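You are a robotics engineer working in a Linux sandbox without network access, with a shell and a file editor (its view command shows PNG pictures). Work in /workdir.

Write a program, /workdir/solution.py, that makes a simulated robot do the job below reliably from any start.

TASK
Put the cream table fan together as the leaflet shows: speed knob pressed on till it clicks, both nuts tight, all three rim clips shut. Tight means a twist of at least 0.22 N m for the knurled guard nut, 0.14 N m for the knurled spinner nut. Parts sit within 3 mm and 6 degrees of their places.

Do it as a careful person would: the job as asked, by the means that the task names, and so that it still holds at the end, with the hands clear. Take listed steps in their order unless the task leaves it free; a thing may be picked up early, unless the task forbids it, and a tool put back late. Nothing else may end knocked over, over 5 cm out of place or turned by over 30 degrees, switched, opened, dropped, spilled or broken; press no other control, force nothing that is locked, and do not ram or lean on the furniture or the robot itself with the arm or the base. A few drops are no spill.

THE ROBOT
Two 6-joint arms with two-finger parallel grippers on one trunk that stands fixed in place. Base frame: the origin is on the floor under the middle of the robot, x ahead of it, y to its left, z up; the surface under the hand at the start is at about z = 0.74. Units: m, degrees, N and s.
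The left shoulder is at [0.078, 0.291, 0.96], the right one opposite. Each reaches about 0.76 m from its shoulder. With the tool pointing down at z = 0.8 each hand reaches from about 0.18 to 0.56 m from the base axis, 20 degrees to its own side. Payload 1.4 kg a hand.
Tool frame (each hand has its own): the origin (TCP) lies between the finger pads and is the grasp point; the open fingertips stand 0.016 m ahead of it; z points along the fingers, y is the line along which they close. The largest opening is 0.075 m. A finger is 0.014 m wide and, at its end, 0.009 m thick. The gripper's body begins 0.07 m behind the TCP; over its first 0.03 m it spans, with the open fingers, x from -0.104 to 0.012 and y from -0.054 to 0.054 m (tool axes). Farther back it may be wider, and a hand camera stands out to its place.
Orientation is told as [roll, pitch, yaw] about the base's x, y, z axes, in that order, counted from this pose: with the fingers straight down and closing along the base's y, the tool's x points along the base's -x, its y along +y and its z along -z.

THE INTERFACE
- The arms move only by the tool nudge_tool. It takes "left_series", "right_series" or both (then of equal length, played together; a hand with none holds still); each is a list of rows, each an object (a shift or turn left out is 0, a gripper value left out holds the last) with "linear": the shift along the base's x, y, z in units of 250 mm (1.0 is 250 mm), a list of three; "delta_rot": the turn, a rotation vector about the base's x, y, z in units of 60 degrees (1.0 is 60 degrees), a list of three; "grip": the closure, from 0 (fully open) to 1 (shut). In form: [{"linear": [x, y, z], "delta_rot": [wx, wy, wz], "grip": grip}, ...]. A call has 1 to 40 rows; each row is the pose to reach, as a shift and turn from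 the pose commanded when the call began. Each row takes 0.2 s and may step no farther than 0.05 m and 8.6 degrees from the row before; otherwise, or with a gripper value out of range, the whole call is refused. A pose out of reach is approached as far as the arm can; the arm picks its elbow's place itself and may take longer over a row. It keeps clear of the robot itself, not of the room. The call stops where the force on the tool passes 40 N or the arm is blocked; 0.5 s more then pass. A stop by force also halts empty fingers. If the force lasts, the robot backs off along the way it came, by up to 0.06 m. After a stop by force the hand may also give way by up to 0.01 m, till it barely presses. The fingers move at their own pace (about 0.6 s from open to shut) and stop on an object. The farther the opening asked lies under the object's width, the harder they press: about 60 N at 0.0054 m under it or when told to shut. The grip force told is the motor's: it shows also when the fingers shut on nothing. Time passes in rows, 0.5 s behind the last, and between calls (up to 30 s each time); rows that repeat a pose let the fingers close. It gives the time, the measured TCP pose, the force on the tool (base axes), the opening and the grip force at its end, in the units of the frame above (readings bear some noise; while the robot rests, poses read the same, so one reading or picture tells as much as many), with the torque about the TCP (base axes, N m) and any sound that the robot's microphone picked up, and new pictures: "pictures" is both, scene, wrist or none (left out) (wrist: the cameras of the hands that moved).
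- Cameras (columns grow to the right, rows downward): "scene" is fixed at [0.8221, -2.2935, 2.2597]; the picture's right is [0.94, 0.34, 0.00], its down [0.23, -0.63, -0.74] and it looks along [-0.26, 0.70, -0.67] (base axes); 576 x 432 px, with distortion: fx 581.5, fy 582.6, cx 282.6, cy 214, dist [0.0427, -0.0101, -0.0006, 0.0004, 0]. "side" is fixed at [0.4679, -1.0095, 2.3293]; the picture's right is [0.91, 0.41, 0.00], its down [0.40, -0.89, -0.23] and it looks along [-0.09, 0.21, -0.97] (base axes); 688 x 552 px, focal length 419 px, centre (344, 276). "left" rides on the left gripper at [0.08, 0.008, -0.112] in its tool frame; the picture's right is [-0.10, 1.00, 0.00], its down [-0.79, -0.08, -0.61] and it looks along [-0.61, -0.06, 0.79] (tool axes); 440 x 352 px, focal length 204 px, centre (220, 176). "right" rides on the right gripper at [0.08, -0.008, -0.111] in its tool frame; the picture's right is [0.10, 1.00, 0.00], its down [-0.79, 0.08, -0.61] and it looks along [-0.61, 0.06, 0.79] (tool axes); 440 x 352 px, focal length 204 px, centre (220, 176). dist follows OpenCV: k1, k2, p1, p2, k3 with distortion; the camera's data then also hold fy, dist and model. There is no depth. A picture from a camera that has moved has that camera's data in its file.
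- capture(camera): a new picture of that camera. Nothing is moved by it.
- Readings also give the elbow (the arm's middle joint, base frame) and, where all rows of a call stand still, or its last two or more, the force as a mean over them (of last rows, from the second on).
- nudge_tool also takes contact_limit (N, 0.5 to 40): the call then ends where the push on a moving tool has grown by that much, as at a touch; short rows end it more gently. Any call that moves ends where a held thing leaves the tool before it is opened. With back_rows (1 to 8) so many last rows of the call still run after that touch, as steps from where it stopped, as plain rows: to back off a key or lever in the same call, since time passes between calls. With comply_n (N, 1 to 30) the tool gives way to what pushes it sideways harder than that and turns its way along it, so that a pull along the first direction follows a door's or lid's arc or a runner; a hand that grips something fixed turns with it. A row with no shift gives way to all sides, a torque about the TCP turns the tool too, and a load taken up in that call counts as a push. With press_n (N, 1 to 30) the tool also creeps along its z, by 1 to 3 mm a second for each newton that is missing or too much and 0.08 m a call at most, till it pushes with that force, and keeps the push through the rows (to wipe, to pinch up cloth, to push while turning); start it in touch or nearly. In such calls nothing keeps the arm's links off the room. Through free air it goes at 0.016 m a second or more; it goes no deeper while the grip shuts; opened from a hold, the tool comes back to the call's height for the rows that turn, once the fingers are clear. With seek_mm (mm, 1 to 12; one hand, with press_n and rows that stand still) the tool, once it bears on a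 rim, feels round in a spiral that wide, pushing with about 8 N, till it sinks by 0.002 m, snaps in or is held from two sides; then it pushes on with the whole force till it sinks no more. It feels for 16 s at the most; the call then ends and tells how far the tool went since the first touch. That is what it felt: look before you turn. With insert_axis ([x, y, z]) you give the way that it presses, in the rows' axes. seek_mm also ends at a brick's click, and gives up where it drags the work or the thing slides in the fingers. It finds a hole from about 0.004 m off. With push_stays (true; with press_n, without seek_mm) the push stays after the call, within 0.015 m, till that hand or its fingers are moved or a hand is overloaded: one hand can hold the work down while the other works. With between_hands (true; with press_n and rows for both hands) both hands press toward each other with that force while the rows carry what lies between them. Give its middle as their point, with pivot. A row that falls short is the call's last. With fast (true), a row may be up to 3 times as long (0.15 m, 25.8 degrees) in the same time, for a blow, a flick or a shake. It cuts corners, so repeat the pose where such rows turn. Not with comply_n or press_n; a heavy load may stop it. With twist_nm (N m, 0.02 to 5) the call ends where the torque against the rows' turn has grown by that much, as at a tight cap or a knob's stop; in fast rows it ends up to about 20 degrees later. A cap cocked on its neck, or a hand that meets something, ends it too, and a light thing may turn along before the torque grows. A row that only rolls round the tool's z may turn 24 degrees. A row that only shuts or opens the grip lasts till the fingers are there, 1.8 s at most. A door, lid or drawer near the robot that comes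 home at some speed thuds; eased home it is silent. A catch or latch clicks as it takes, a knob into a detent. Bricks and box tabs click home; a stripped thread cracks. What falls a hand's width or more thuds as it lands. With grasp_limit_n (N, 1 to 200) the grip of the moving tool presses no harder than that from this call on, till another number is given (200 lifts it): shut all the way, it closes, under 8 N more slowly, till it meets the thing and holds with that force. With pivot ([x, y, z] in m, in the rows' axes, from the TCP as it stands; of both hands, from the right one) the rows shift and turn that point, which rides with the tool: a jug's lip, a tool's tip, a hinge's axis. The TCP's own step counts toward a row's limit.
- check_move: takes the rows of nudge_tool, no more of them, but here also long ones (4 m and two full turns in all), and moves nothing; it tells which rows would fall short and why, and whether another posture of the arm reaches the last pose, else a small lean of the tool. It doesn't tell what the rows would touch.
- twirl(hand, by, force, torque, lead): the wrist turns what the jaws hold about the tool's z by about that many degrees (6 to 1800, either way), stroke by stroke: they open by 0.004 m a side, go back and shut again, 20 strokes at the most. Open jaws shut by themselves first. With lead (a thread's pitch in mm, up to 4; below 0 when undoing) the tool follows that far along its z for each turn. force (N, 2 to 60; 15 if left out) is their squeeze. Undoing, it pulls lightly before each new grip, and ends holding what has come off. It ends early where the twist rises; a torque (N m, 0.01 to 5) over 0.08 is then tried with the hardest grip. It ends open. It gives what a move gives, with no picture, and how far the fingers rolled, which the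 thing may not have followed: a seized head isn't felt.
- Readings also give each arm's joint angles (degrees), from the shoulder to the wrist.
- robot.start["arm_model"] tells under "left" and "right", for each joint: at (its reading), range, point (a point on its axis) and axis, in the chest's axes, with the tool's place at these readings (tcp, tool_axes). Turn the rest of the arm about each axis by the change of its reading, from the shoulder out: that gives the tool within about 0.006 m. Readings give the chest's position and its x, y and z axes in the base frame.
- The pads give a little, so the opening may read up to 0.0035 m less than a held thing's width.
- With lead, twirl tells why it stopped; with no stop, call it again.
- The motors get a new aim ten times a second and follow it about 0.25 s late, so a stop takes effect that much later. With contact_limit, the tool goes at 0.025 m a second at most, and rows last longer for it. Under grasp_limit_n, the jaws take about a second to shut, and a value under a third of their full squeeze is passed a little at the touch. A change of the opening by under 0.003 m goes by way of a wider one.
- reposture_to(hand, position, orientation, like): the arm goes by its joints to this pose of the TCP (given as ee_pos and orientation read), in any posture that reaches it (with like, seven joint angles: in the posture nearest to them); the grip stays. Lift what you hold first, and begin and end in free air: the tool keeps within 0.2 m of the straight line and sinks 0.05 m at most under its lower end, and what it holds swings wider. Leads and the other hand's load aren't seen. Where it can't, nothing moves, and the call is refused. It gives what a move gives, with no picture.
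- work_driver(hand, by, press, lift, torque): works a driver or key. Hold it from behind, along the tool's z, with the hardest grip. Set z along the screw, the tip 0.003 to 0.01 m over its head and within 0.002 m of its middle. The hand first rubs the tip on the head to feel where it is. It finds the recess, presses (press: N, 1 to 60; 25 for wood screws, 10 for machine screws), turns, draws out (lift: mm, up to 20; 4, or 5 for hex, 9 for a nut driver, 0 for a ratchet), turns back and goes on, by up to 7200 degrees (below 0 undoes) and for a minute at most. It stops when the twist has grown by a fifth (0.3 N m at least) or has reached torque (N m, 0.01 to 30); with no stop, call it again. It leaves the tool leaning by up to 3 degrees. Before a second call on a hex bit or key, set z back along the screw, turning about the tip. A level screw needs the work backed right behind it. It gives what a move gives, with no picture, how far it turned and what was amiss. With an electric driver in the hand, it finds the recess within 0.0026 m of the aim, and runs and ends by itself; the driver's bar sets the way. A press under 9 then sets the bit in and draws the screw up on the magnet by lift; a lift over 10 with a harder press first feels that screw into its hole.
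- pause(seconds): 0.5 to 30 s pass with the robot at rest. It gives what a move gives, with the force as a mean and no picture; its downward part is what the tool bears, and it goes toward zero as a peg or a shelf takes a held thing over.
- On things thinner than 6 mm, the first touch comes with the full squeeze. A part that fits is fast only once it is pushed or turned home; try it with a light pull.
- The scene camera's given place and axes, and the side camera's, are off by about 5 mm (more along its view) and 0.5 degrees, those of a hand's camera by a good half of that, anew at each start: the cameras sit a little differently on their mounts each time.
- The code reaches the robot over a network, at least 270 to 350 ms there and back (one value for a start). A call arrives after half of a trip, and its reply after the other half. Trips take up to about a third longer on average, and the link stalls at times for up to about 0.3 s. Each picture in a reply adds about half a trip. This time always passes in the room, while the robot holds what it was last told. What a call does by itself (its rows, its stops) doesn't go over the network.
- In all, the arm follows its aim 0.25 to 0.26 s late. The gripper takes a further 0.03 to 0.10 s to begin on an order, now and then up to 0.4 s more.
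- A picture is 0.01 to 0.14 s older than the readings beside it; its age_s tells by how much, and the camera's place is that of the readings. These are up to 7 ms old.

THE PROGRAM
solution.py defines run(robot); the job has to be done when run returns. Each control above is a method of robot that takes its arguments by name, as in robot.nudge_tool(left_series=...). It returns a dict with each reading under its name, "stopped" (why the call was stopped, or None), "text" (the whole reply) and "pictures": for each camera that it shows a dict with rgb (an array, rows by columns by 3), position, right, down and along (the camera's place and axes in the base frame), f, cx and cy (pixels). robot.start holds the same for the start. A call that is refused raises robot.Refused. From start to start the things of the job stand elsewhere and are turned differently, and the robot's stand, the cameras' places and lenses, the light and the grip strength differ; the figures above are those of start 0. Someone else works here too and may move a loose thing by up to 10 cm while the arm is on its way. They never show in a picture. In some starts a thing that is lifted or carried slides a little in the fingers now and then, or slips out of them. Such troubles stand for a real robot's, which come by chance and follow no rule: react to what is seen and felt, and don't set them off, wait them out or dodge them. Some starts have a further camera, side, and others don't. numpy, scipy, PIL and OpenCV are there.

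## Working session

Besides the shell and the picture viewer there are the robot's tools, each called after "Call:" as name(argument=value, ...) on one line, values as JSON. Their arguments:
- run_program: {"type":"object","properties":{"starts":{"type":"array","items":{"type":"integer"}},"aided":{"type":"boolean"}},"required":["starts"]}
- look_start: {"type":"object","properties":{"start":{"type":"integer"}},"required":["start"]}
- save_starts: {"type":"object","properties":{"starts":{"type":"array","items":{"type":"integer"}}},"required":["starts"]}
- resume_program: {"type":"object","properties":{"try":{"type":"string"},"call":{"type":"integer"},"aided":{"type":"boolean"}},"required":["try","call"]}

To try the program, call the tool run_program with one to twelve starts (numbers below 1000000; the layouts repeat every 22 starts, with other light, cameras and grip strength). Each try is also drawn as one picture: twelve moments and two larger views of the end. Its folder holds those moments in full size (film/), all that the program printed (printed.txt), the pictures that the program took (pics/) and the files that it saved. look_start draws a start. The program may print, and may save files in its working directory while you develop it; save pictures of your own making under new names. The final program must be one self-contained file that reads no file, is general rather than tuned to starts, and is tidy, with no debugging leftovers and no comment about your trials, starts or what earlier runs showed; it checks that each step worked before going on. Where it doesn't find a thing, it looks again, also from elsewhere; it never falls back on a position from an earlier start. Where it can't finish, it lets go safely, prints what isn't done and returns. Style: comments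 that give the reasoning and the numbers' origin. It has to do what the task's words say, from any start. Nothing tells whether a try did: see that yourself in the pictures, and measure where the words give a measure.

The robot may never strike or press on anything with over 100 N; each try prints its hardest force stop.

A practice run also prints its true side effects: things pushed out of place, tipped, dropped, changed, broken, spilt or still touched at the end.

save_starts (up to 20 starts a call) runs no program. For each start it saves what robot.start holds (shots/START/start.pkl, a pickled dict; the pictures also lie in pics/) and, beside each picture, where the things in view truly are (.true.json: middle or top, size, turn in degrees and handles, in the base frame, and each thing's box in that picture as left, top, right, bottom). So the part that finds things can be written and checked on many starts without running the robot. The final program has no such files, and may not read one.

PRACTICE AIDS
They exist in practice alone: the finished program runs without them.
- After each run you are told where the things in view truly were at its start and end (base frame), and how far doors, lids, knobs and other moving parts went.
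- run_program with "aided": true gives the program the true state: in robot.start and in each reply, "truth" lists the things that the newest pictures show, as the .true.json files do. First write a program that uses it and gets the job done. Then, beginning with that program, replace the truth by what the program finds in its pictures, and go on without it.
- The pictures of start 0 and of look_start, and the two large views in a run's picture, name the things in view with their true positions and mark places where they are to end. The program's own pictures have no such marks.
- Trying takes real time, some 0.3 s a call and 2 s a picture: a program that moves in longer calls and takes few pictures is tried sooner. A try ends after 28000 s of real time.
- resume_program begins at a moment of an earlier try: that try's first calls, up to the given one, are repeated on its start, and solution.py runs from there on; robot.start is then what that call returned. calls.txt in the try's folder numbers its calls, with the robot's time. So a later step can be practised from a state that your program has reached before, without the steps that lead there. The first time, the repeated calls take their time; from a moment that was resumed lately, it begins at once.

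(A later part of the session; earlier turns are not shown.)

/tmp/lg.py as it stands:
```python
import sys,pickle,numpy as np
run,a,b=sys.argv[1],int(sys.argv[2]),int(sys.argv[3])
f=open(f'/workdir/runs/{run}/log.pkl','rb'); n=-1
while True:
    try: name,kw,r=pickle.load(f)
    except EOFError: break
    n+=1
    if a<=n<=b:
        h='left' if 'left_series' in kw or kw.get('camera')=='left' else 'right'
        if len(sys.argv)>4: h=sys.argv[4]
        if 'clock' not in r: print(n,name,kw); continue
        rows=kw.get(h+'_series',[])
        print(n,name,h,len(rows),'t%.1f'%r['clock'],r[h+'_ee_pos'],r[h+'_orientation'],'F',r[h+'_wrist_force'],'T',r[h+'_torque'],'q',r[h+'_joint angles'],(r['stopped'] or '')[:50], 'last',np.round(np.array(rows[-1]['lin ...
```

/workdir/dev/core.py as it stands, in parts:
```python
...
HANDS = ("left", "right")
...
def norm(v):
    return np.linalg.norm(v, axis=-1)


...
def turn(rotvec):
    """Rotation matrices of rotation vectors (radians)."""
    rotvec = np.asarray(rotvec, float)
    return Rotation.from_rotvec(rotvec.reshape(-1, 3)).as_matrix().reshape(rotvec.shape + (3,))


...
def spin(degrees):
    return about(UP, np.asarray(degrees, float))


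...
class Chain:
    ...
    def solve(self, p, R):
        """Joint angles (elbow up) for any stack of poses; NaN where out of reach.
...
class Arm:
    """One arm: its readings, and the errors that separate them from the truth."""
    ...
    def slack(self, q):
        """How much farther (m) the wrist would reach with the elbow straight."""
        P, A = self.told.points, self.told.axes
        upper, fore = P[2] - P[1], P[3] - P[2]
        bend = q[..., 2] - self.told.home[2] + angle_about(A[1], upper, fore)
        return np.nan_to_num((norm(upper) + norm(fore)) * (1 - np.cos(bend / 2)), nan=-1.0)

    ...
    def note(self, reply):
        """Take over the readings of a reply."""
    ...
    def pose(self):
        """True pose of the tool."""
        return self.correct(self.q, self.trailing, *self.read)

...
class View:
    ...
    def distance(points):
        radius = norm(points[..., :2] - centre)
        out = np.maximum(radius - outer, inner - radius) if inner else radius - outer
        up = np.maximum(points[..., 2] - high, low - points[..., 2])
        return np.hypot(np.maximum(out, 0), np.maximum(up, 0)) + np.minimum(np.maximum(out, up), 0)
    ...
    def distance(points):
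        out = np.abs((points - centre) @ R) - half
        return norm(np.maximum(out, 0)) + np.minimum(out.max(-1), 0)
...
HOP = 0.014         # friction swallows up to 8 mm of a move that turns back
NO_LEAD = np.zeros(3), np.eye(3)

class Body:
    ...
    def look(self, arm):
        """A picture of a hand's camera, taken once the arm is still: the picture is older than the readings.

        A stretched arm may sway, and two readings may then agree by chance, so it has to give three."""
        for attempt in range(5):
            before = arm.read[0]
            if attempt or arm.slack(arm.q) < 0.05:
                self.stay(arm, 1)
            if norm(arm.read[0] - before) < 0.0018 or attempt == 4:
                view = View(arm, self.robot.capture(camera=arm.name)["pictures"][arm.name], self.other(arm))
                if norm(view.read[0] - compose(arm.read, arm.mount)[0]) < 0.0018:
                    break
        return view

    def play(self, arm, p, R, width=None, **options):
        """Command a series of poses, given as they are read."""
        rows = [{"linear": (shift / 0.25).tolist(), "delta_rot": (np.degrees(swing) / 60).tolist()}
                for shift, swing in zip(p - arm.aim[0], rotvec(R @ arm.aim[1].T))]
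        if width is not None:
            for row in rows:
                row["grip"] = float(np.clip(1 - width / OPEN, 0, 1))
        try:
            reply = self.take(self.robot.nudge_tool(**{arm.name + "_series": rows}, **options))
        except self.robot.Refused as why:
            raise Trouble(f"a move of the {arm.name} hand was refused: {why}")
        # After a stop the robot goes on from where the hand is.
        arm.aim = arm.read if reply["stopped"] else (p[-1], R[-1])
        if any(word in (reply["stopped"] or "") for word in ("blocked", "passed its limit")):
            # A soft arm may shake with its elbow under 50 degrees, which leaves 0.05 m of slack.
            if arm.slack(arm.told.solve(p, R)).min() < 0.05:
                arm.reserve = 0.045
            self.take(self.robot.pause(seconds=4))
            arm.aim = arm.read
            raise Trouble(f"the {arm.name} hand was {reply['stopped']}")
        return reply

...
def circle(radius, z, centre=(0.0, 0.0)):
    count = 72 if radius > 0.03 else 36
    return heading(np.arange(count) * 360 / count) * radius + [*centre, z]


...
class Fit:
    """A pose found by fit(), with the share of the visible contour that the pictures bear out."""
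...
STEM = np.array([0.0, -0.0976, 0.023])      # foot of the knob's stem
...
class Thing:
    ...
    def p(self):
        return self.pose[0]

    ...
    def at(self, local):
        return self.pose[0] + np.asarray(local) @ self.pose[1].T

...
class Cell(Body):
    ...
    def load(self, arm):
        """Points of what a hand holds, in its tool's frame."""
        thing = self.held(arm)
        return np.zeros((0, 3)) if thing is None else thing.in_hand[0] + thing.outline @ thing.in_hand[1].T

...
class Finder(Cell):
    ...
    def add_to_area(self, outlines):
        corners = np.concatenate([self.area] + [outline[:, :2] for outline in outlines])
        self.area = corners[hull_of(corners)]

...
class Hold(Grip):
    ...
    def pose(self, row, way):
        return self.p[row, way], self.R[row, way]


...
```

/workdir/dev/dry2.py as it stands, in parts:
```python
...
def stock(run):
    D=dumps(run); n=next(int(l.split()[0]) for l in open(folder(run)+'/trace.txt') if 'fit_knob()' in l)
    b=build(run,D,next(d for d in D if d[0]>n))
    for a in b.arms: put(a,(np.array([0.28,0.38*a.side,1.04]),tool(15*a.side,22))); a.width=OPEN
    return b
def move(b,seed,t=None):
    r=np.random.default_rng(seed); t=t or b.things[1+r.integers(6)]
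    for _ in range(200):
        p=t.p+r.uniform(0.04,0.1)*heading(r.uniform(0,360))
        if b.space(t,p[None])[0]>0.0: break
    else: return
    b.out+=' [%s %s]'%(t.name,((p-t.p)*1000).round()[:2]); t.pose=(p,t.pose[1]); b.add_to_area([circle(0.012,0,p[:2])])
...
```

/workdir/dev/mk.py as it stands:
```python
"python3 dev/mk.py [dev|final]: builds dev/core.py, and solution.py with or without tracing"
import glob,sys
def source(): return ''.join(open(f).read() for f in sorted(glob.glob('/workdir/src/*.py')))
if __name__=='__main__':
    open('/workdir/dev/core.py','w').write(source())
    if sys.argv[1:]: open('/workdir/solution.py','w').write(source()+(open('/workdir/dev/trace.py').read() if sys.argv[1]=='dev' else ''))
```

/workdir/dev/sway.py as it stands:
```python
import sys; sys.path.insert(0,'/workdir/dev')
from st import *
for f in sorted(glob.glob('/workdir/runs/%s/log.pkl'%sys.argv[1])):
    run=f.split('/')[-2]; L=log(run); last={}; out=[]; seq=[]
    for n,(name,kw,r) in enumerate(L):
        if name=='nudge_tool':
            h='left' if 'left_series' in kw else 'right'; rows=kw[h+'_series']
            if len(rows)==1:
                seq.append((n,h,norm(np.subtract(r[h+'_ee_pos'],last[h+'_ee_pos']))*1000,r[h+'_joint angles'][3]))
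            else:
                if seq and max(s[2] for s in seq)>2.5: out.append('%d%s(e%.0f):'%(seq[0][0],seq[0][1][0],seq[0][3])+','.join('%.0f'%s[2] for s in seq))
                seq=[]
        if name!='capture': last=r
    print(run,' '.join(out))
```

```bash
cd /workdir; export OMP_NUM_THREADS=1; python3 dev/sway.py '0[34]*' 2>&1 | awk 'NF>1'; grep -l "passed its limit\|blocked" runs/0[34]*/trace.txt; python3 /tmp/lg.py 045_start241 141 160
```

```text
034_start1 343r(e40):3 352r(e40):3
034_start131 163r(e34):7
034_start140 595l(e37):3
038_start131 423r(e39):4,0
038_start167 365r(e30):4,0
040_start181 402r(e42):3,0
040_start188 418r(e72):3,0,0
040_start189 192r(e36):3,0
041_start194 509r(e47):4,0
041_start196 106r(e92):3,0
041_start200 435r(e53):3
042_start221 203r(e47):5,0 408r(e41):3,0
043_start255 161r(e97):10
043_start256 136l(e61):8
043_start261 90l(e40):3
044_start264 130l(e52):5
044_start268 244r(e42):5,0
044_start269 358l(e69):7 390r(e77):5
044_start271 261r(e58):3 335r(e62):13
044_start274 161l(e55):4 336r(e81):3
045_start233 438r(e44):5,0
045_start241 155r(e34):11,0 328r(e43):56
runs/030_start79/trace.txt
runs/030_start87/trace.txt
runs/032_start131/trace.txt
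runs/034_start128/trace.txt
runs/034_start131/trace.txt
runs/038_start131/trace.txt
runs/041_start197/trace.txt
runs/045_start241/trace.txt
141 capture {'camera': 'left'}
142 nudge_tool left 18 t311.3 [0.2883, 0.3879, 1.0424] [-1.2, -23.7, 20.1] F [1.7, 0.4, -0.1] T [0.03, 0.03, -0.01] q [-22.1, -16.4, 0.0, 104.8, 68.0, 88.0, -1.8]  last [-177.3  319.2  -12.6]
143 nudge_tool right 2 t312.8 [0.3855, -0.0863, 0.9988] [41.7, -1.1, -65.4] F [0.5, 0.0, -0.6] T [0.0, -0.03, 0.02] q [28.2, -9.4, 0.0, 122.5, 25.3, 93.2, 92.0]  last [0. 0. 0.]
144 nudge_tool right 23 t318.7 [0.4921, 0.188, 0.8463] [-2.0, -46.7, 51.2] F [-0.2, -0.9, 0.6] T [0.03, -0.02, -0.02] q [48.6, 63.9, 0.0, 47.5, 21.9, 90.1, -1.8]  last [ 106.7  271.7 -161.6]
145 nudge_tool right 3 t320.1 [0.4949, 0.1918, 0.8345] [-1.9, -45.9, 51.2] F [-3.3, -2.6, -0.9] T [0.0, 0.02, -0.03] q [48.7, 67.4, 0.0, 42.8, 23.9, 90.1, -1.8]  last [ 3.2  5.8 -4.5]
146 nudge_tool right 1 t321.1 [0.4949, 0.1919, 0.8346] [-1.9, -45.9, 51.2] F [-2.8, -2.3, -1.3] T [0.02, 0.0, 0.01] q [48.7, 67.4, 0.0, 42.8, 23.9, 90.1, -1.8]  last [0. 0. 0.]
147 capture {'camera': 'right'}
148 nudge_tool right 7 t323.9 [0.5011, 0.2001, 0.8082] [-2.0, -46.4, 51.3] F [-2.1, -2.8, -0.5] T [0.02, 0.0, 0.04] q [48.7, 73.1, 0.0, 37.7, 22.7, 90.1, -1.8]  last [  3.7   7.  -31.4]
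149 nudge_tool right 1 t325.0 [0.5011, 0.2001, 0.8082] [-2.0, -46.4, 51.3] F [-1.1, -1.8, -0.3] T [0.07, -0.01, 0.01] q [48.7, 73.1, 0.0, 37.6, 22.7, 90.1, -1.8]  last [0. 0. 0.]
150 capture {'camera': 'right'}
151 nudge_tool right 13 t328.9 [0.5002, 0.2006, 0.794] [-1.8, -44.8, 51.2] F [0.9, 1.2, 2.3] T [0.0, 0.11, 0.06] q [48.8, 77.0, 0.0, 32.2, 26.0, 90.1, -1.7]  last [  0.1   1.6 -11.8]
152 nudge_tool right 13 t332.4 [0.5008, 0.2011, 0.7945] [-1.9, -45.5, 51.3] F [1.6, 0.7, 1.4] T [0.02, 0.07, 0.05] q [48.8, 76.0, 0.0, 34.5, 23.9, 90.1, -1.7]  last [1.  1.1 2.4]
153 nudge_tool right 2 t334.1 [0.5021, 0.2015, 0.7951] [-1.8, -46.0, 51.2] F [-0.5, -0.3, 1.1] T [-0.02, 0.05, -0.02] q [48.7, 75.6, 0.0, 35.3, 23.0, 90.0, -1.7]  last [0. 0. 0.]
154 nudge_tool right 5 t335.9 [0.4958, 0.1934, 0.8218] [-1.6, -43.4, 51.1] F [-8.5, -9.8, -1.6] T [0.03, -0.08, -0.03] q [48.7, 73.3, 0.0, 32.5, 30.7, 90.0, -1.7]  last [ 0.5 -1.3 42.2]
155 nudge_tool right 1 t337.0 [0.4923, 0.1891, 0.812] [-1.5, -41.9, 51.0] F [-10.6, -11.7, -1.5] T [-0.02, -0.04, -0.03] q [48.7, 73.3, 0.0, 34.0, 30.8, 90.0, -1.7]  last [0. 0. 0.]
156 nudge_tool right 1 t338.0 [0.4922, 0.1891, 0.812] [-1.5, -41.9, 51.0] F [-11.6, -12.3, -1.9] T [0.01, 0.03, 0.01] q [48.7, 73.3, 0.0, 34.0, 30.8, 90.0, -1.7]  last [0. 0. 0.]
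157 capture {'camera': 'right'}
158 nudge_tool right 4 t341.0 [0.4915, 0.1886, 0.8276] [-1.3, -41.7, 50.9] F [2.5, 2.5, 1.0] T [-0.02, -0.01, 0.03] q [48.6, 73.0, 0.0, 31.0, 34.2, 89.8, -1.7]  last [ -9.5 -11.6  -8.4]
159 nudge_tool right 20 t345.9 [0.4757, -0.0389, 1.0255] [-6.3, -42.1, 58.2] F [1.8, 0.9, 0.3] T [-0.02, 0.05, -0.03] q [29.7, 20.8, 0.0, 76.8, 41.5, 77.2, -21.3]  last [ -16.4 -230.   200.7]
160 nudge_tool right 4 t347.5 [0.4755, -0.0409, 1.0006] [-6.3, -42.0, 58.1] F [1.2, 1.2, -0.5] T [-0.01, 0.01, -0.04] q [29.5, 20.3, 0.0, 83.1, 35.9, 77.1, -21.5]  last [  0.6   0.1 -24. ]
```

```bash
cd /workdir; export OMP_NUM_THREADS=1; cat > /tmp/elb2.py <<'E'
import sys,pickle,glob,re,numpy as np
for f in sorted(glob.glob('/workdir/runs/%s/log.pkl'%sys.argv[1])):
    run=f.split('/')[-2]; F=open(f,'rb'); n=-1; out=[]; fs={'left':[],'right':[]}
    while True:
        try: name,kw,r=pickle.load(F)
        except EOFError: break
        n+=1
        if name!='nudge_tool': continue
        h='left' if 'left_series' in kw else 'right'; e=r[h+'_joint angles'][3]; Fv=np.array(r[h+'_wrist_force'])
        fs[h].append(np.linalg.norm(Fv))
        st=r['stopped'] and ('limit' in r['stopped'] or 'blocked' in r['stopped'])
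        if (e<55 and np.hypot(*Fv[:2])>10) or st: out.append('%d%s e%.0f F%.0f%s'%(n,h[0],e,np.hypot(*Fv[:2]),'STOP' if st else ''))
    if out: print(run,int(run.split('start')[1])%22,'med %.1f %.1f'%(np.median(fs['left']),np.median(fs['right'])),'; '.join(out))
E
python3 /tmp/elb2.py '0[34]*'
```

```text
030_start79 13 med 1.4 1.1 78l e92 F1STOP; 82l e94 F3STOP; 107l e113 F1STOP
030_start87 21 med 1.2 1.4 58l e108 F1STOP; 224r e39 F2STOP
032_start131 21 med 1.3 1.4 404r e39 F11; 407r e43 F38; 408r e99 F1STOP; 419r e43 F2STOP
034_start128 18 med 1.7 1.3 644l e0 F2STOP
034_start131 21 med 1.6 1.5 165r e33 F13; 166r e35 F3STOP; 167r e35 F6STOP; 402r e46 F6STOP; 406r e42 F4STOP; 421r e42 F2STOP; 437r e38 F5STOP
038_start131 21 med 1.5 1.3 426r e41 F5STOP
041_start197 21 med 1.3 1.3 341l e45 F3STOP; 378l e53 F2STOP
045_start241 21 med 1.4 1.3 154r e32 F13; 155r e34 F16; 156r e34 F17; 327r e38 F24; 328r e43 F7STOP
```

```bash
cd /workdir; export OMP_NUM_THREADS=1; cat > /tmp/soft.py <<'E'
import sys; sys.path.insert(0,'/workdir/dev')
from core import *
import pickle,glob
res=[]
for f in sorted(glob.glob('/workdir/runs/0[34]*/log.pkl')):
    run=f.split('/')[-2]
    if run[:3] not in ('038','040','041','042','045'): continue
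    F=open(f,'rb'); n=-1; D={'left':[],'right':[]}
    while n<70:
        try: name,kw,r=pickle.load(F)
        except EOFError: break
        n+=1
        if n==0:
            arms={h:Arm(r,h) for h in HANDS}
            for a in arms.values(): a.note(r); a.aim=a.read
        if name!='nudge_tool': continue
        h='left' if 'left_series' in kw else 'right'; a=arms[h]; row=kw[h+'_series'][-1]
        a.aim=a.aim[0]+0.25*np.array(row['linear']),turn(np.radians(60*np.array(row['delta_rot'])))@a.aim[1]
        a.note(r)
        if r['stopped']: a.aim=a.read
        D[h].append(np.r_[np.degrees(a.told.solve(*a.aim)-a.q),1000*norm(a.aim[0]-a.read[0])])
    s=int(run.split('start')[1])
    res.append((s%22,run,*[np.nanmean(np.abs(D[h]),0).round(2) for h in HANDS]))
for x in sorted(res,key=lambda x:x[:2]): print(*x)
E
python3 /tmp/soft.py
```

```text
0 040_start176 [0.14 0.28 0.31 0.25 0.21 0.17 1.67] [0.17 0.24 0.32 0.17 0.2  0.27 1.8 ]
0 041_start198 [0.13 0.26 0.23 0.22 0.17 0.21 1.4 ] [0.14 0.24 0.15 0.2  0.21 0.26 1.62]
0 042_start220 [0.21 0.2  0.19 0.25 0.2  0.28 1.92] [0.11 0.2  0.19 0.18 0.18 0.2  1.6 ]
0 045_start242 [0.11 0.28 0.27 0.17 0.15 0.17 1.38] [0.15 0.25 0.29 0.24 0.21 0.23 1.75]
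1 040_start177 [0.16 0.25 0.22 0.15 0.21 0.26 1.58] [0.17 0.25 0.26 0.18 0.15 0.26 1.48]
1 041_start199 [0.18 0.25 0.32 0.21 0.15 0.22 1.82] [0.23 0.27 0.28 0.18 0.18 0.24 1.86]
1 042_start221 [0.18 0.25 0.24 0.22 0.21 0.23 1.91] [0.16 0.25 0.27 0.22 0.14 0.2  1.41]
1 045_start243 [0.11 0.33 0.28 0.23 0.2  0.22 1.55] [0.18 0.28 0.33 0.2  0.22 0.25 1.63]
2 040_start178 [0.18 0.23 0.32 0.25 0.2  0.3  1.96] [0.25 0.28 0.32 0.16 0.27 0.35 2.07]
2 041_start200 [0.2  0.24 0.22 0.17 0.27 0.34 1.73] [0.21 0.33 0.49 0.36 0.24 0.3  2.  ]
2 042_start222 [0.15 0.24 0.25 0.23 0.2  0.25 1.3 ] [0.19 0.26 0.25 0.19 0.27 0.27 1.79]
3 040_start179 [0.16 0.2  0.22 0.21 0.2  0.24 1.52] [0.14 0.28 0.26 0.19 0.27 0.2  1.55]
3 042_start223 [0.18 0.33 0.38 0.23 0.18 0.26 2.2 ] [0.21 0.35 0.41 0.25 0.23 0.26 2.18]
4 038_start158 [0.18 0.25 0.24 0.18 0.21 0.25 1.75] [0.2  0.33 0.33 0.18 0.2  0.25 1.71]
4 041_start202 [0.21 0.29 0.29 0.3  0.26 0.27 1.76] [0.18 0.3  0.34 0.23 0.17 0.17 1.99]
4 042_start224 [0.12 0.32 0.32 0.29 0.25 0.19 1.65] [0.19 0.29 0.23 0.15 0.22 0.23 1.74]
5 040_start181 [0.18 0.25 0.21 0.16 0.2  0.25 1.66] [0.08 0.26 0.23 0.21 0.19 0.18 1.26]
5 042_start225 [0.24 0.27 0.35 0.25 0.23 0.28 1.84] [0.22 0.36 0.37 0.22 0.23 0.26 2.23]
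6 040_start182 [0.16 0.28 0.24 0.16 0.17 0.24 1.5 ] [0.19 0.3  0.2  0.18 0.16 0.21 1.85]
6 042_start226 [0.13 0.29 0.32 0.21 0.18 0.21 1.69] [0.15 0.3  0.35 0.25 0.18 0.21 1.7 ]
7 040_start183 [0.16 0.29 0.25 0.2  0.26 0.28 1.8 ] [0.13 0.26 0.24 0.27 0.18 0.29 1.64]
7 042_start227 [0.14 0.26 0.2  0.15 0.23 0.29 1.59] [0.16 0.22 0.34 0.24 0.16 0.27 1.71]
8 040_start184 [0.16 0.25 0.32 0.19 0.17 0.23 1.89] [0.18 0.3  0.31 0.19 0.2  0.27 1.83]
8 042_start228 [0.16 0.25 0.22 0.2  0.22 0.25 1.8 ] [0.16 0.23 0.22 0.2  0.25 0.28 1.89]
9 040_start185 [0.12 0.32 0.28 0.23 0.2  0.25 1.82] [0.22 0.29 0.29 0.24 0.24 0.29 1.97]
9 042_start229 [0.18 0.34 0.32 0.2  0.24 0.28 1.89] [0.19 0.23 0.2  0.21 0.23 0.25 1.85]
10 038_start164 [0.18 0.27 0.26 0.16 0.21 0.34 1.59] [0.17 0.27 0.22 0.19 0.18 0.27 1.72]
10 040_start186 [0.16 0.29 0.45 0.26 0.17 0.19 2.12] [0.2  0.22 0.29 0.25 0.18 0.27 1.75]
10 042_start230 [0.1  0.25 0.26 0.23 0.16 0.18 1.46] [0.19 0.32 0.31 0.19 0.18 0.25 1.93]
11 038_start165 [0.13 0.3  0.3  0.21 0.24 0.21 1.66] [0.13 0.22 0.21 0.19 0.21 0.25 1.43]
11 042_start231 [0.16 0.28 0.21 0.16 0.23 0.27 1.61] [0.16 0.28 0.27 0.22 0.23 0.27 1.76]
12 040_start188 [0.15 0.23 0.18 0.15 0.19 0.25 1.51] [0.12 0.24 0.19 0.15 0.22 0.19 1.33]
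12 045_start232 [0.16 0.19 0.2  0.18 0.2  0.28 1.75] [0.15 0.23 0.19 0.21 0.2  0.24 1.41]
13 038_start167 [0.22 0.22 0.31 0.28 0.25 0.29 2.18] [0.26 0.22 0.37 0.23 0.23 0.31 1.89]
13 040_start189 [0.2  0.23 0.32 0.21 0.27 0.32 1.59] [0.2  0.27 0.23 0.15 0.19 0.28 1.73]
13 045_start233 [0.18 0.24 0.27 0.24 0.22 0.31 1.54] [0.12 0.29 0.25 0.15 0.16 0.23 1.76]
14 038_start168 [0.12 0.23 0.17 0.16 0.17 0.21 1.42] [0.17 0.26 0.2  0.21 0.26 0.23 1.46]
14 041_start190 [0.13 0.23 0.24 0.21 0.17 0.25 1.65] [0.18 0.21 0.23 0.16 0.19 0.24 1.48]
14 045_start234 [0.21 0.36 0.32 0.28 0.18 0.3  2.55] [0.18 0.33 0.41 0.22 0.2  0.25 1.83]
15 038_start169 [0.2  0.37 0.25 0.23 0.24 0.28 1.98] [0.19 0.23 0.2  0.2  0.2  0.31 1.95]
15 041_start191 [0.19 0.29 0.21 0.17 0.2  0.25 1.89] [0.19 0.31 0.32 0.18 0.27 0.24 1.65]
15 045_start235 [0.19 0.24 0.3  0.2  0.22 0.31 2.12] [0.21 0.28 0.33 0.22 0.2  0.24 2.02]
16 038_start170 [0.18 0.18 0.24 0.19 0.2  0.24 1.55] [0.21 0.24 0.16 0.2  0.3  0.29 1.79]
16 041_start192 [0.25 0.24 0.21 0.18 0.25 0.4  1.92] [0.22 0.19 0.32 0.27 0.22 0.26 1.89]
16 045_start236 [0.22 0.35 0.31 0.15 0.23 0.25 2.19] [0.21 0.24 0.3  0.3  0.24 0.27 1.87]
17 038_start171 [0.19 0.22 0.14 0.13 0.26 0.16 1.42] [0.2  0.34 0.31 0.24 0.27 0.29 1.71]
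17 041_start193 [0.13 0.22 0.3  0.21 0.15 0.2  1.68] [0.16 0.28 0.24 0.16 0.19 0.27 1.66]
17 045_start237 [0.16 0.29 0.27 0.19 0.19 0.18 1.8 ] [0.17 0.23 0.22 0.23 0.23 0.32 1.62]
18 038_start128 [0.17 0.28 0.3  0.17 0.27 0.23 1.8 ] [0.18 0.28 0.26 0.17 0.26 0.17 1.55]
18 041_start194 [0.21 0.3  0.27 0.18 0.24 0.27 1.89] [0.13 0.3  0.34 0.16 0.17 0.24 1.83]
18 045_start238 [0.15 0.29 0.32 0.19 0.23 0.29 1.74] [0.14 0.3  0.28 0.22 0.26 0.28 1.72]
19 038_start173 [0.24 0.3  0.36 0.32 0.25 0.29 2.14] [0.19 0.33 0.37 0.24 0.17 0.31 2.01]
19 041_start195 [0.17 0.24 0.29 0.3  0.24 0.21 1.98] [0.15 0.19 0.25 0.26 0.18 0.26 1.42]
19 045_start239 [0.14 0.32 0.3  0.17 0.23 0.24 1.82] [0.16 0.23 0.19 0.19 0.18 0.28 1.48]
20 038_start174 [0.14 0.29 0.3  0.24 0.24 0.21 1.55] [0.21 0.26 0.26 0.18 0.19 0.25 2.05]
20 041_start196 [0.2  0.21 0.25 0.2  0.29 0.26 1.78] [0.18 0.26 0.31 0.18 0.18 0.16 2.04]
20 045_start240 [0.16 0.26 0.29 0.21 0.23 0.2  1.81] [0.19 0.31 0.37 0.26 0.15 0.17 2.05]
21 038_start131 [0.17 0.3  0.25 0.18 0.26 0.26 1.64] [0.16 0.36 0.23 0.19 0.27 0.34 2.  ]
21 041_start197 [0.11 0.29 0.31 0.16 0.23 0.22 1.39] [0.15 0.3  0.23 0.2  0.21 0.3  1.49]
21 045_start241 [0.12 0.24 0.21 0.15 0.21 0.21 1.27] [0.19 0.26 0.23 0.21 0.26 0.37 1.71]
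```

```bash
cd /workdir; cat dev/dry2.py; cat dev/dry.py | head -80; cat dev/st.py
```

```text
"dry2.py RUN[:seed] ...: kinematic dry run from a run's real stock; a seed moves one part by up to 10 cm"
import sys; sys.path.insert(0,'/workdir/dev')
from st import *
def stock(run):
    D=dumps(run); n=next(int(l.split()[0]) for l in open(folder(run)+'/trace.txt') if 'fit_knob()' in l)
    b=build(run,D,next(d for d in D if d[0]>n))
    for a in b.arms: put(a,(np.array([0.28,0.38*a.side,1.04]),tool(15*a.side,22))); a.width=OPEN
    return b
def move(b,seed,t=None):
    r=np.random.default_rng(seed); t=t or b.things[1+r.integers(6)]
    for _ in range(200):
        p=t.p+r.uniform(0.04,0.1)*heading(r.uniform(0,360))
        if b.space(t,p[None])[0]>0.0: break
    else: return
    b.out+=' [%s %s]'%(t.name,((p-t.p)*1000).round()[:2]); t.pose=(p,t.pose[1]); b.add_to_area([circle(0.012,0,p[:2])])
if __name__=="__main__":
  core.fit=lambda *a,**k:Fit(None,0)
  for a in sys.argv[1:]:
    b=stock(a.split(':')[0]); t0=time.time()
    if ':' in a: move(b,int(a.split(':')[1]))
    try:
        for step in (b.fit_knob,b.fit_rear_guard,b.fit_guard_nut,b.fit_propeller,b.fit_spinner,b.fit_front_guard,b.shut_clips,b.clear_hands): step()
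    except Trouble as e: b.out+=' !!! '+str(e)
    print(a,b.out,'| %d calls %d pics %ds'%(b.calls,b.pics,time.time()-t0),flush=True)
"the whole job without physics or pictures: tests the planning on the true layouts"
import os,sys,json,glob,pickle,time; sys.path.insert(0,'/workdir/dev')
from core import *
import core
np.set_printoptions(linewidth=200,suppress=True,precision=3)
NAMES={'fan':'cream table fan','speed knob':'speed knob','rear guard':'rear guard','guard nut':'knurled guard nut','propeller':'blue propeller','spinner nut':'knurled spinner nut','front guard':'front guard'}
def true_pose(T,t):
    x=T[NAMES[t.name]]; c=np.array(x['centre'])
    if t.name=='fan': c=c+0.03*heading(x['yaw']+90)
    return np.r_[c[:2],x['foot_top_z'][0]],spin(x['yaw']+(6 if t.name=='propeller' else 0))
def put(a,pose):
    q=a.solve(*pose); a.q=q-a.bias(q,0); a.aim=a.read=a.told.forward(a.q)[:2]
class Fake:
    Refused=ZeroDivisionError
    def __init__(s,k): s.start=pickle.load(open(f'/workdir/shots/{k}/start.pkl','rb'))
class Dry(Fitter):
    out=''; rows=0; calls=0; pics=0; near=None; turned=0; shut=()
    def play(s,arm,p,R,width=None,**o):
        s.rows+=len(p); s.calls+=1; stop=None
        P=np.r_[[arm.aim[0]],p]; Q=np.r_[[arm.aim[1]],R]
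        assert norm(np.diff(P,axis=0)).max()<0.05 and np.degrees(norm(rotvec(Q[1:]@inverse(Q[:-1])))).max()<8.6
        arm.aim=arm.read=(p[-1],R[-1]); arm.q=arm.told.solve(*arm.read)
        if width is not None:
            arm.width=width
            if width==0 and o['grasp_limit_n']!=30:
                t=min(s.things[1:],key=lambda t:t.distance(arm.pose()[0][None])[0]); arm.width=s.holds[t].width
        if 'twist_nm' in o:
            s.turned+=1
            if s.turned%4==0 or o['twist_nm']>0.2: stop='torque'
        for t in s.things:
            if t.holder: t.pose=compose(t.holder.pose(),t.in_hand)
        return {'stopped':stop,'heard':'snap','text':''}
    def look(s,arm): s.pics+=1; return None
    def confirm(s,*a): pass
    def track_fan(s,*a): pass
    def track_load(s,*a): pass
    def refit(s,t,*a):
        t.strayed=False; return True
    def locate(s,t,*a,**k): t.strayed=False; t.pose=(t.p,spin(t.yaw+s.random.uniform(-10,10))); return True
    def lift_off(s,*a): return False
    def measure_nut(s,arm,nut,place): s.place(nut,(s.fan.at(place),np.eye(3))); return 0
    def seated(s,part,seat,views,proud=0): s.place(part,(s.fan.at(seat),spin(part.yaw))); return True
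    def is_shut(s,c,v): return c in s.shut
    def push_clip(s,c,l):
        m,arm,R=max((s.pusher(a,c) for a in s.arms),key=lambda w:w[0]); s.out+=' c%s%.1f'%(arm.name[0],m); super().push_clip(c,l); s.shut=(*s.shut,c)
    def pick(s,part,plan):
        s.out+=' %s:%s%.1f/%d'%(part.name[:3],plan.arm.name[0],plan.mark,s.holds[part].cost[plan.row,0]/.003+.5); super().pick(part,plan)
    def drag(s,d):
        v=d.hubs[-1]-d.hubs[0]; a=np.radians(bearing(v)-s.propeller.yaw-bearing(d.spot))
        s.out+=' DRAG:%s%s%d@%d,dn%d,m%.1f'%(d.arm.name[0],'o'*int(norm(d.spot)>.06),norm(v)*1000,bearing(v),11*np.cos(a)-15*np.sin(a),d.mark); super().drag(d)
    def follow(s,*a,push=0,**k): return super().follow(*a,**k)
    def lean_on(s,arm,push=0):
        if push>9: s.sounds+='snap'; s.out+=' press:%s%d'%(arm.name[0],np.degrees(np.arccos(-arm.pose()[1][2,2])))
        return super().lean_on(arm,push)
    def track_clips(s,*a): pass
    def set_down(s,*a): s.out+='>'; super().set_down(*a)
    def stroke_ease(s,*a):
        r=super().stroke_ease(*a); s.out+=' s%d'%r[0]; return r
    def watch(s,*a,**k):
        r=super().watch(*a,**k); s.out+='' if r else '-w'; return r
core.fit=lambda *a,**k:Fit(None,0)
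def layout(k,shift=(-0.008,0,0)):
    T={}
    for f in glob.glob(f'/workdir/shots/{k}/pics/*.true.json')+glob.glob(f'/workdir/shots/{k+22}/pics/*.true.json'):
        for x in json.load(open(f))['things']: T.setdefault(x['name'],x)
    b=Dry(Fake(k))
    for t in b.things: p,R=true_pose(T,t); t.pose=(p+shift,R)
    for a in b.arms: put(a,(np.array([0.26,0.38*a.side,1.03]),tool(15*a.side,8)))
    f=f'/workdir/dev/state/cl_{k%22}.pkl'
    if os.path.exists(f):
        P,(corner,field,voxel)=pickle.load(open(f,'rb'))
        for t in b.things: t.pose=(np.r_[P[t.name][0][:2],TABLE],P[t.name][1])
        b.clutter=lambda points: ndimage.map_coordinates(field, np.moveaxis((points - corner) / voxel, -1, 0), order=1, mode="nearest")
    else:
        x=T['leaflet']; u,v=np.meshgrid(np.linspace(-.2,.2,30),np.linspace(-.18,.18,30)); y=x['yaw']
        tree=cKDTree(np.array(x['centre'])+shift+u.reshape(-1,1)*heading(y)+v.reshape(-1,1)*(heading(y+90)+UP)*0.707)
        b.clutter=lambda p:np.minimum(tree.query(p,distance_upper_bound=0.1)[0],0.1)-0.012
    b.add_to_area([circle(t.radius,0,t.p[:2]) for t in b.things]+[b.fan.at(circle(0.03,0,STEM[:2]))])
    return b
if __name__=='__main__':
"states from dump.pkl: D=dumps(run); b=build(run,entry,cls); views(run,b,entry)"
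import sys,pickle,glob,os; sys.path.insert(0,'/workdir/dev')
from dry import *
from again import log,folder,tile,numbers,show
def dumps(run):
    D=[]; f=open(folder(run)+'/dump.pkl','rb')
    while True:
        try: D.append(pickle.load(f))
        except Exception: return D
def at(D,n,name=None,kind=None): return [d for d in D if d[0]<=n and name in(None,d[2]) and kind in(None,d[1])][-1]
_L={}
def LOG(run):
    if run not in _L: _L[run]=log(run)
    return _L[run]
class Start:
    Refused=ZeroDivisionError
    def __init__(s,run):
        s.start=dict(LOG(run)[0][2]); s.start['pictures']={c:dict(p,rgb=np.zeros((352,440,3),np.uint8)) for c,p in s.start['pictures'].items()}
def build(run,D,d,cls=Dry):
    b=cls(Start(run)); s=d[6]
    for a,(ch,err,q,tr,read,w) in zip(b.arms,s['arms']):
        a.levelled=Chain(*ch); a.set_errors(err); a.q,a.trailing,a.read,a.width=q,tr,read,w; a.aim=read
    for t in b.things:
        t.pose,h,t.in_hand,t.on_fan,t.strayed=s['things'][t.name][:5]; t.grip=b.holds.get(t); t.holder=h and getattr(b,h); t.as_gripped=t.in_hand; t.as_slid=None
    b.area=s['area']; f=folder(run)+'/clutter.npy'
    if os.path.exists(f): b.clutter=relief_distance(np.load(f).astype('f4'))
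    b.truth,b.frame=s['truth'],s['frame']
    return b
def picture(run,n,hand):
    L=LOG(run); k=numbers(run)[sum(bool(x[2]['pictures']) for x in L[:n])]
    return cv2.imread(folder(run)+f'/pics/{k}_{hand}.png')[...,::-1].copy()
def views(run,b,d):
    out=[]
    for s in d[3]:
        v=View.__new__(View); v.__dict__.update(s); v.arm=getattr(b,s['hand']); v.rgb=picture(run,s['n'],s['hand']); v._levels=v._covered=None; out.append(v)
    return out
import core; core.fit=fit
```

View /workdir/runs/045_start241/film.png

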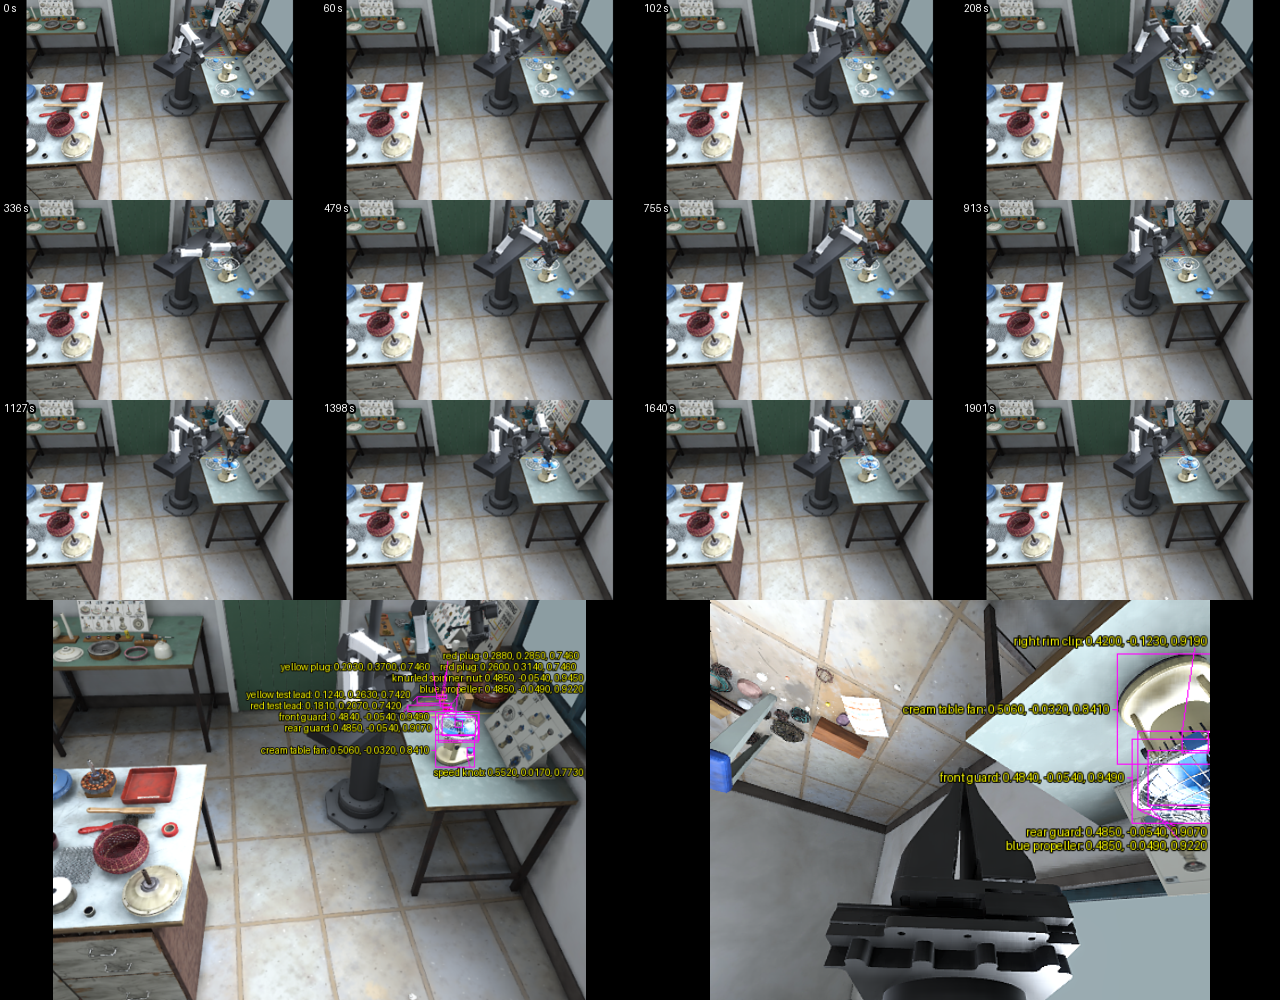

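```bash
cd /workdir; export OMP_NUM_THREADS=1 OPENBLAS_NUM_THREADS=1; python3 - <<'E'
import sys; sys.path.insert(0,'dev'); from ed import *
sub('c_move.py','''            if norm(arm.read[0] - before) < 0.0018 or attempt == 4:
''','''            sway = norm(arm.read[0] - before)
            if sway > 0.0065 and arm.slack(arm.q) < STRETCH:    # a steady arm comes to rest within 5 mm
                arm.reserve = 0.9 * STRETCH
            if sway < 0.0018 or attempt == 4:
''')
sub('c_move.py','''            if attempt or arm.slack(arm.q) < 0.05:''','''            if attempt or arm.slack(arm.q) < STRETCH:''')
sub('c_move.py','''            # A soft arm may shake with its elbow under 50 degrees, which leaves 0.05 m of slack.
            if arm.slack(arm.told.solve(p, R)).min() < 0.05:
                arm.reserve = 0.045
''','''            if arm.slack(arm.told.solve(p, R)).min() < STRETCH:
                arm.reserve = 0.9 * STRETCH
''')
sub('c_move.py','''NO_LEAD =''','''STRETCH = 0.05      # the slack of an elbow bent by 50 degrees; any straighter, a soft arm may begin to shake
NO_LEAD =''')
E
python3 dev/mk.py dev
cat > dev/dry3.py <<'E'
"dry3.py RUN:turn[:seed] ...: dry run with the fan turned about its middle, and the other parts turned at random"
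import sys; sys.path.insert(0,'/workdir/dev')
from dry2 import *
core.fit=lambda *a,**k:Fit(None,0)
for a in sys.argv[1:]:
    run,tn,*seed=a.split(':'); b=stock(run); t0=time.time(); f=b.fan
    mid=f.at([0,-0.03,0]); R=spin(float(tn))@f.pose[1]; f.pose=(mid+R@[0,0.03,0],R); b.add_to_area([f.at(circle(0.03,0,STEM[:2])),circle(f.radius,0,f.p[:2])])
    gap=min(f.distance(t.at(t.outline)).min() for t in b.things[1:]); b.out+=' gap%.0f'%(gap*1000)
    if seed:
        r=np.random.default_rng(int(seed[0]))
        for t in (b.rear,b.front,b.propeller): t.pose=(t.p,spin(r.uniform(0,360)))
        move(b,int(seed[0]))
    try:
        for step in (b.fit_knob,b.fit_rear_guard,b.fit_guard_nut,b.fit_propeller,b.fit_spinner,b.fit_front_guard,b.shut_clips,b.clear_hands): step()
    except Trouble as e: b.out+=' !!! '+str(e)
    print(a,b.out,'| %d calls %ds'%(b.calls,time.time()-t0),flush=True)
E
cp dev/core.py /tmp/core_frozen.py
A=""; for r in $(cat dev/all22.txt); do A="$A $r:180"; done; k=0; for r in $(cat dev/all22.txt); do k=$((k+1)); A="$A $r:$((k%2*180+90)):$k"; done
(nice python3 dev/dry3.py $A > /tmp/dryC.txt 2>&1 &); sleep 60; cat /tmp/dryC.txt
```

```text
034_start22:180  gap49 spe:l1.8/40 press:r9 rea:r2.2/5 s100 gua:l1.5/35 DRAG:l49@150,dn1,m2.1 pro:l2.1/35 s100 spi:l1.7/40 fro:r2.1/30 cl4.1 cr4.1 cr3.1 | 239 calls 37s
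```

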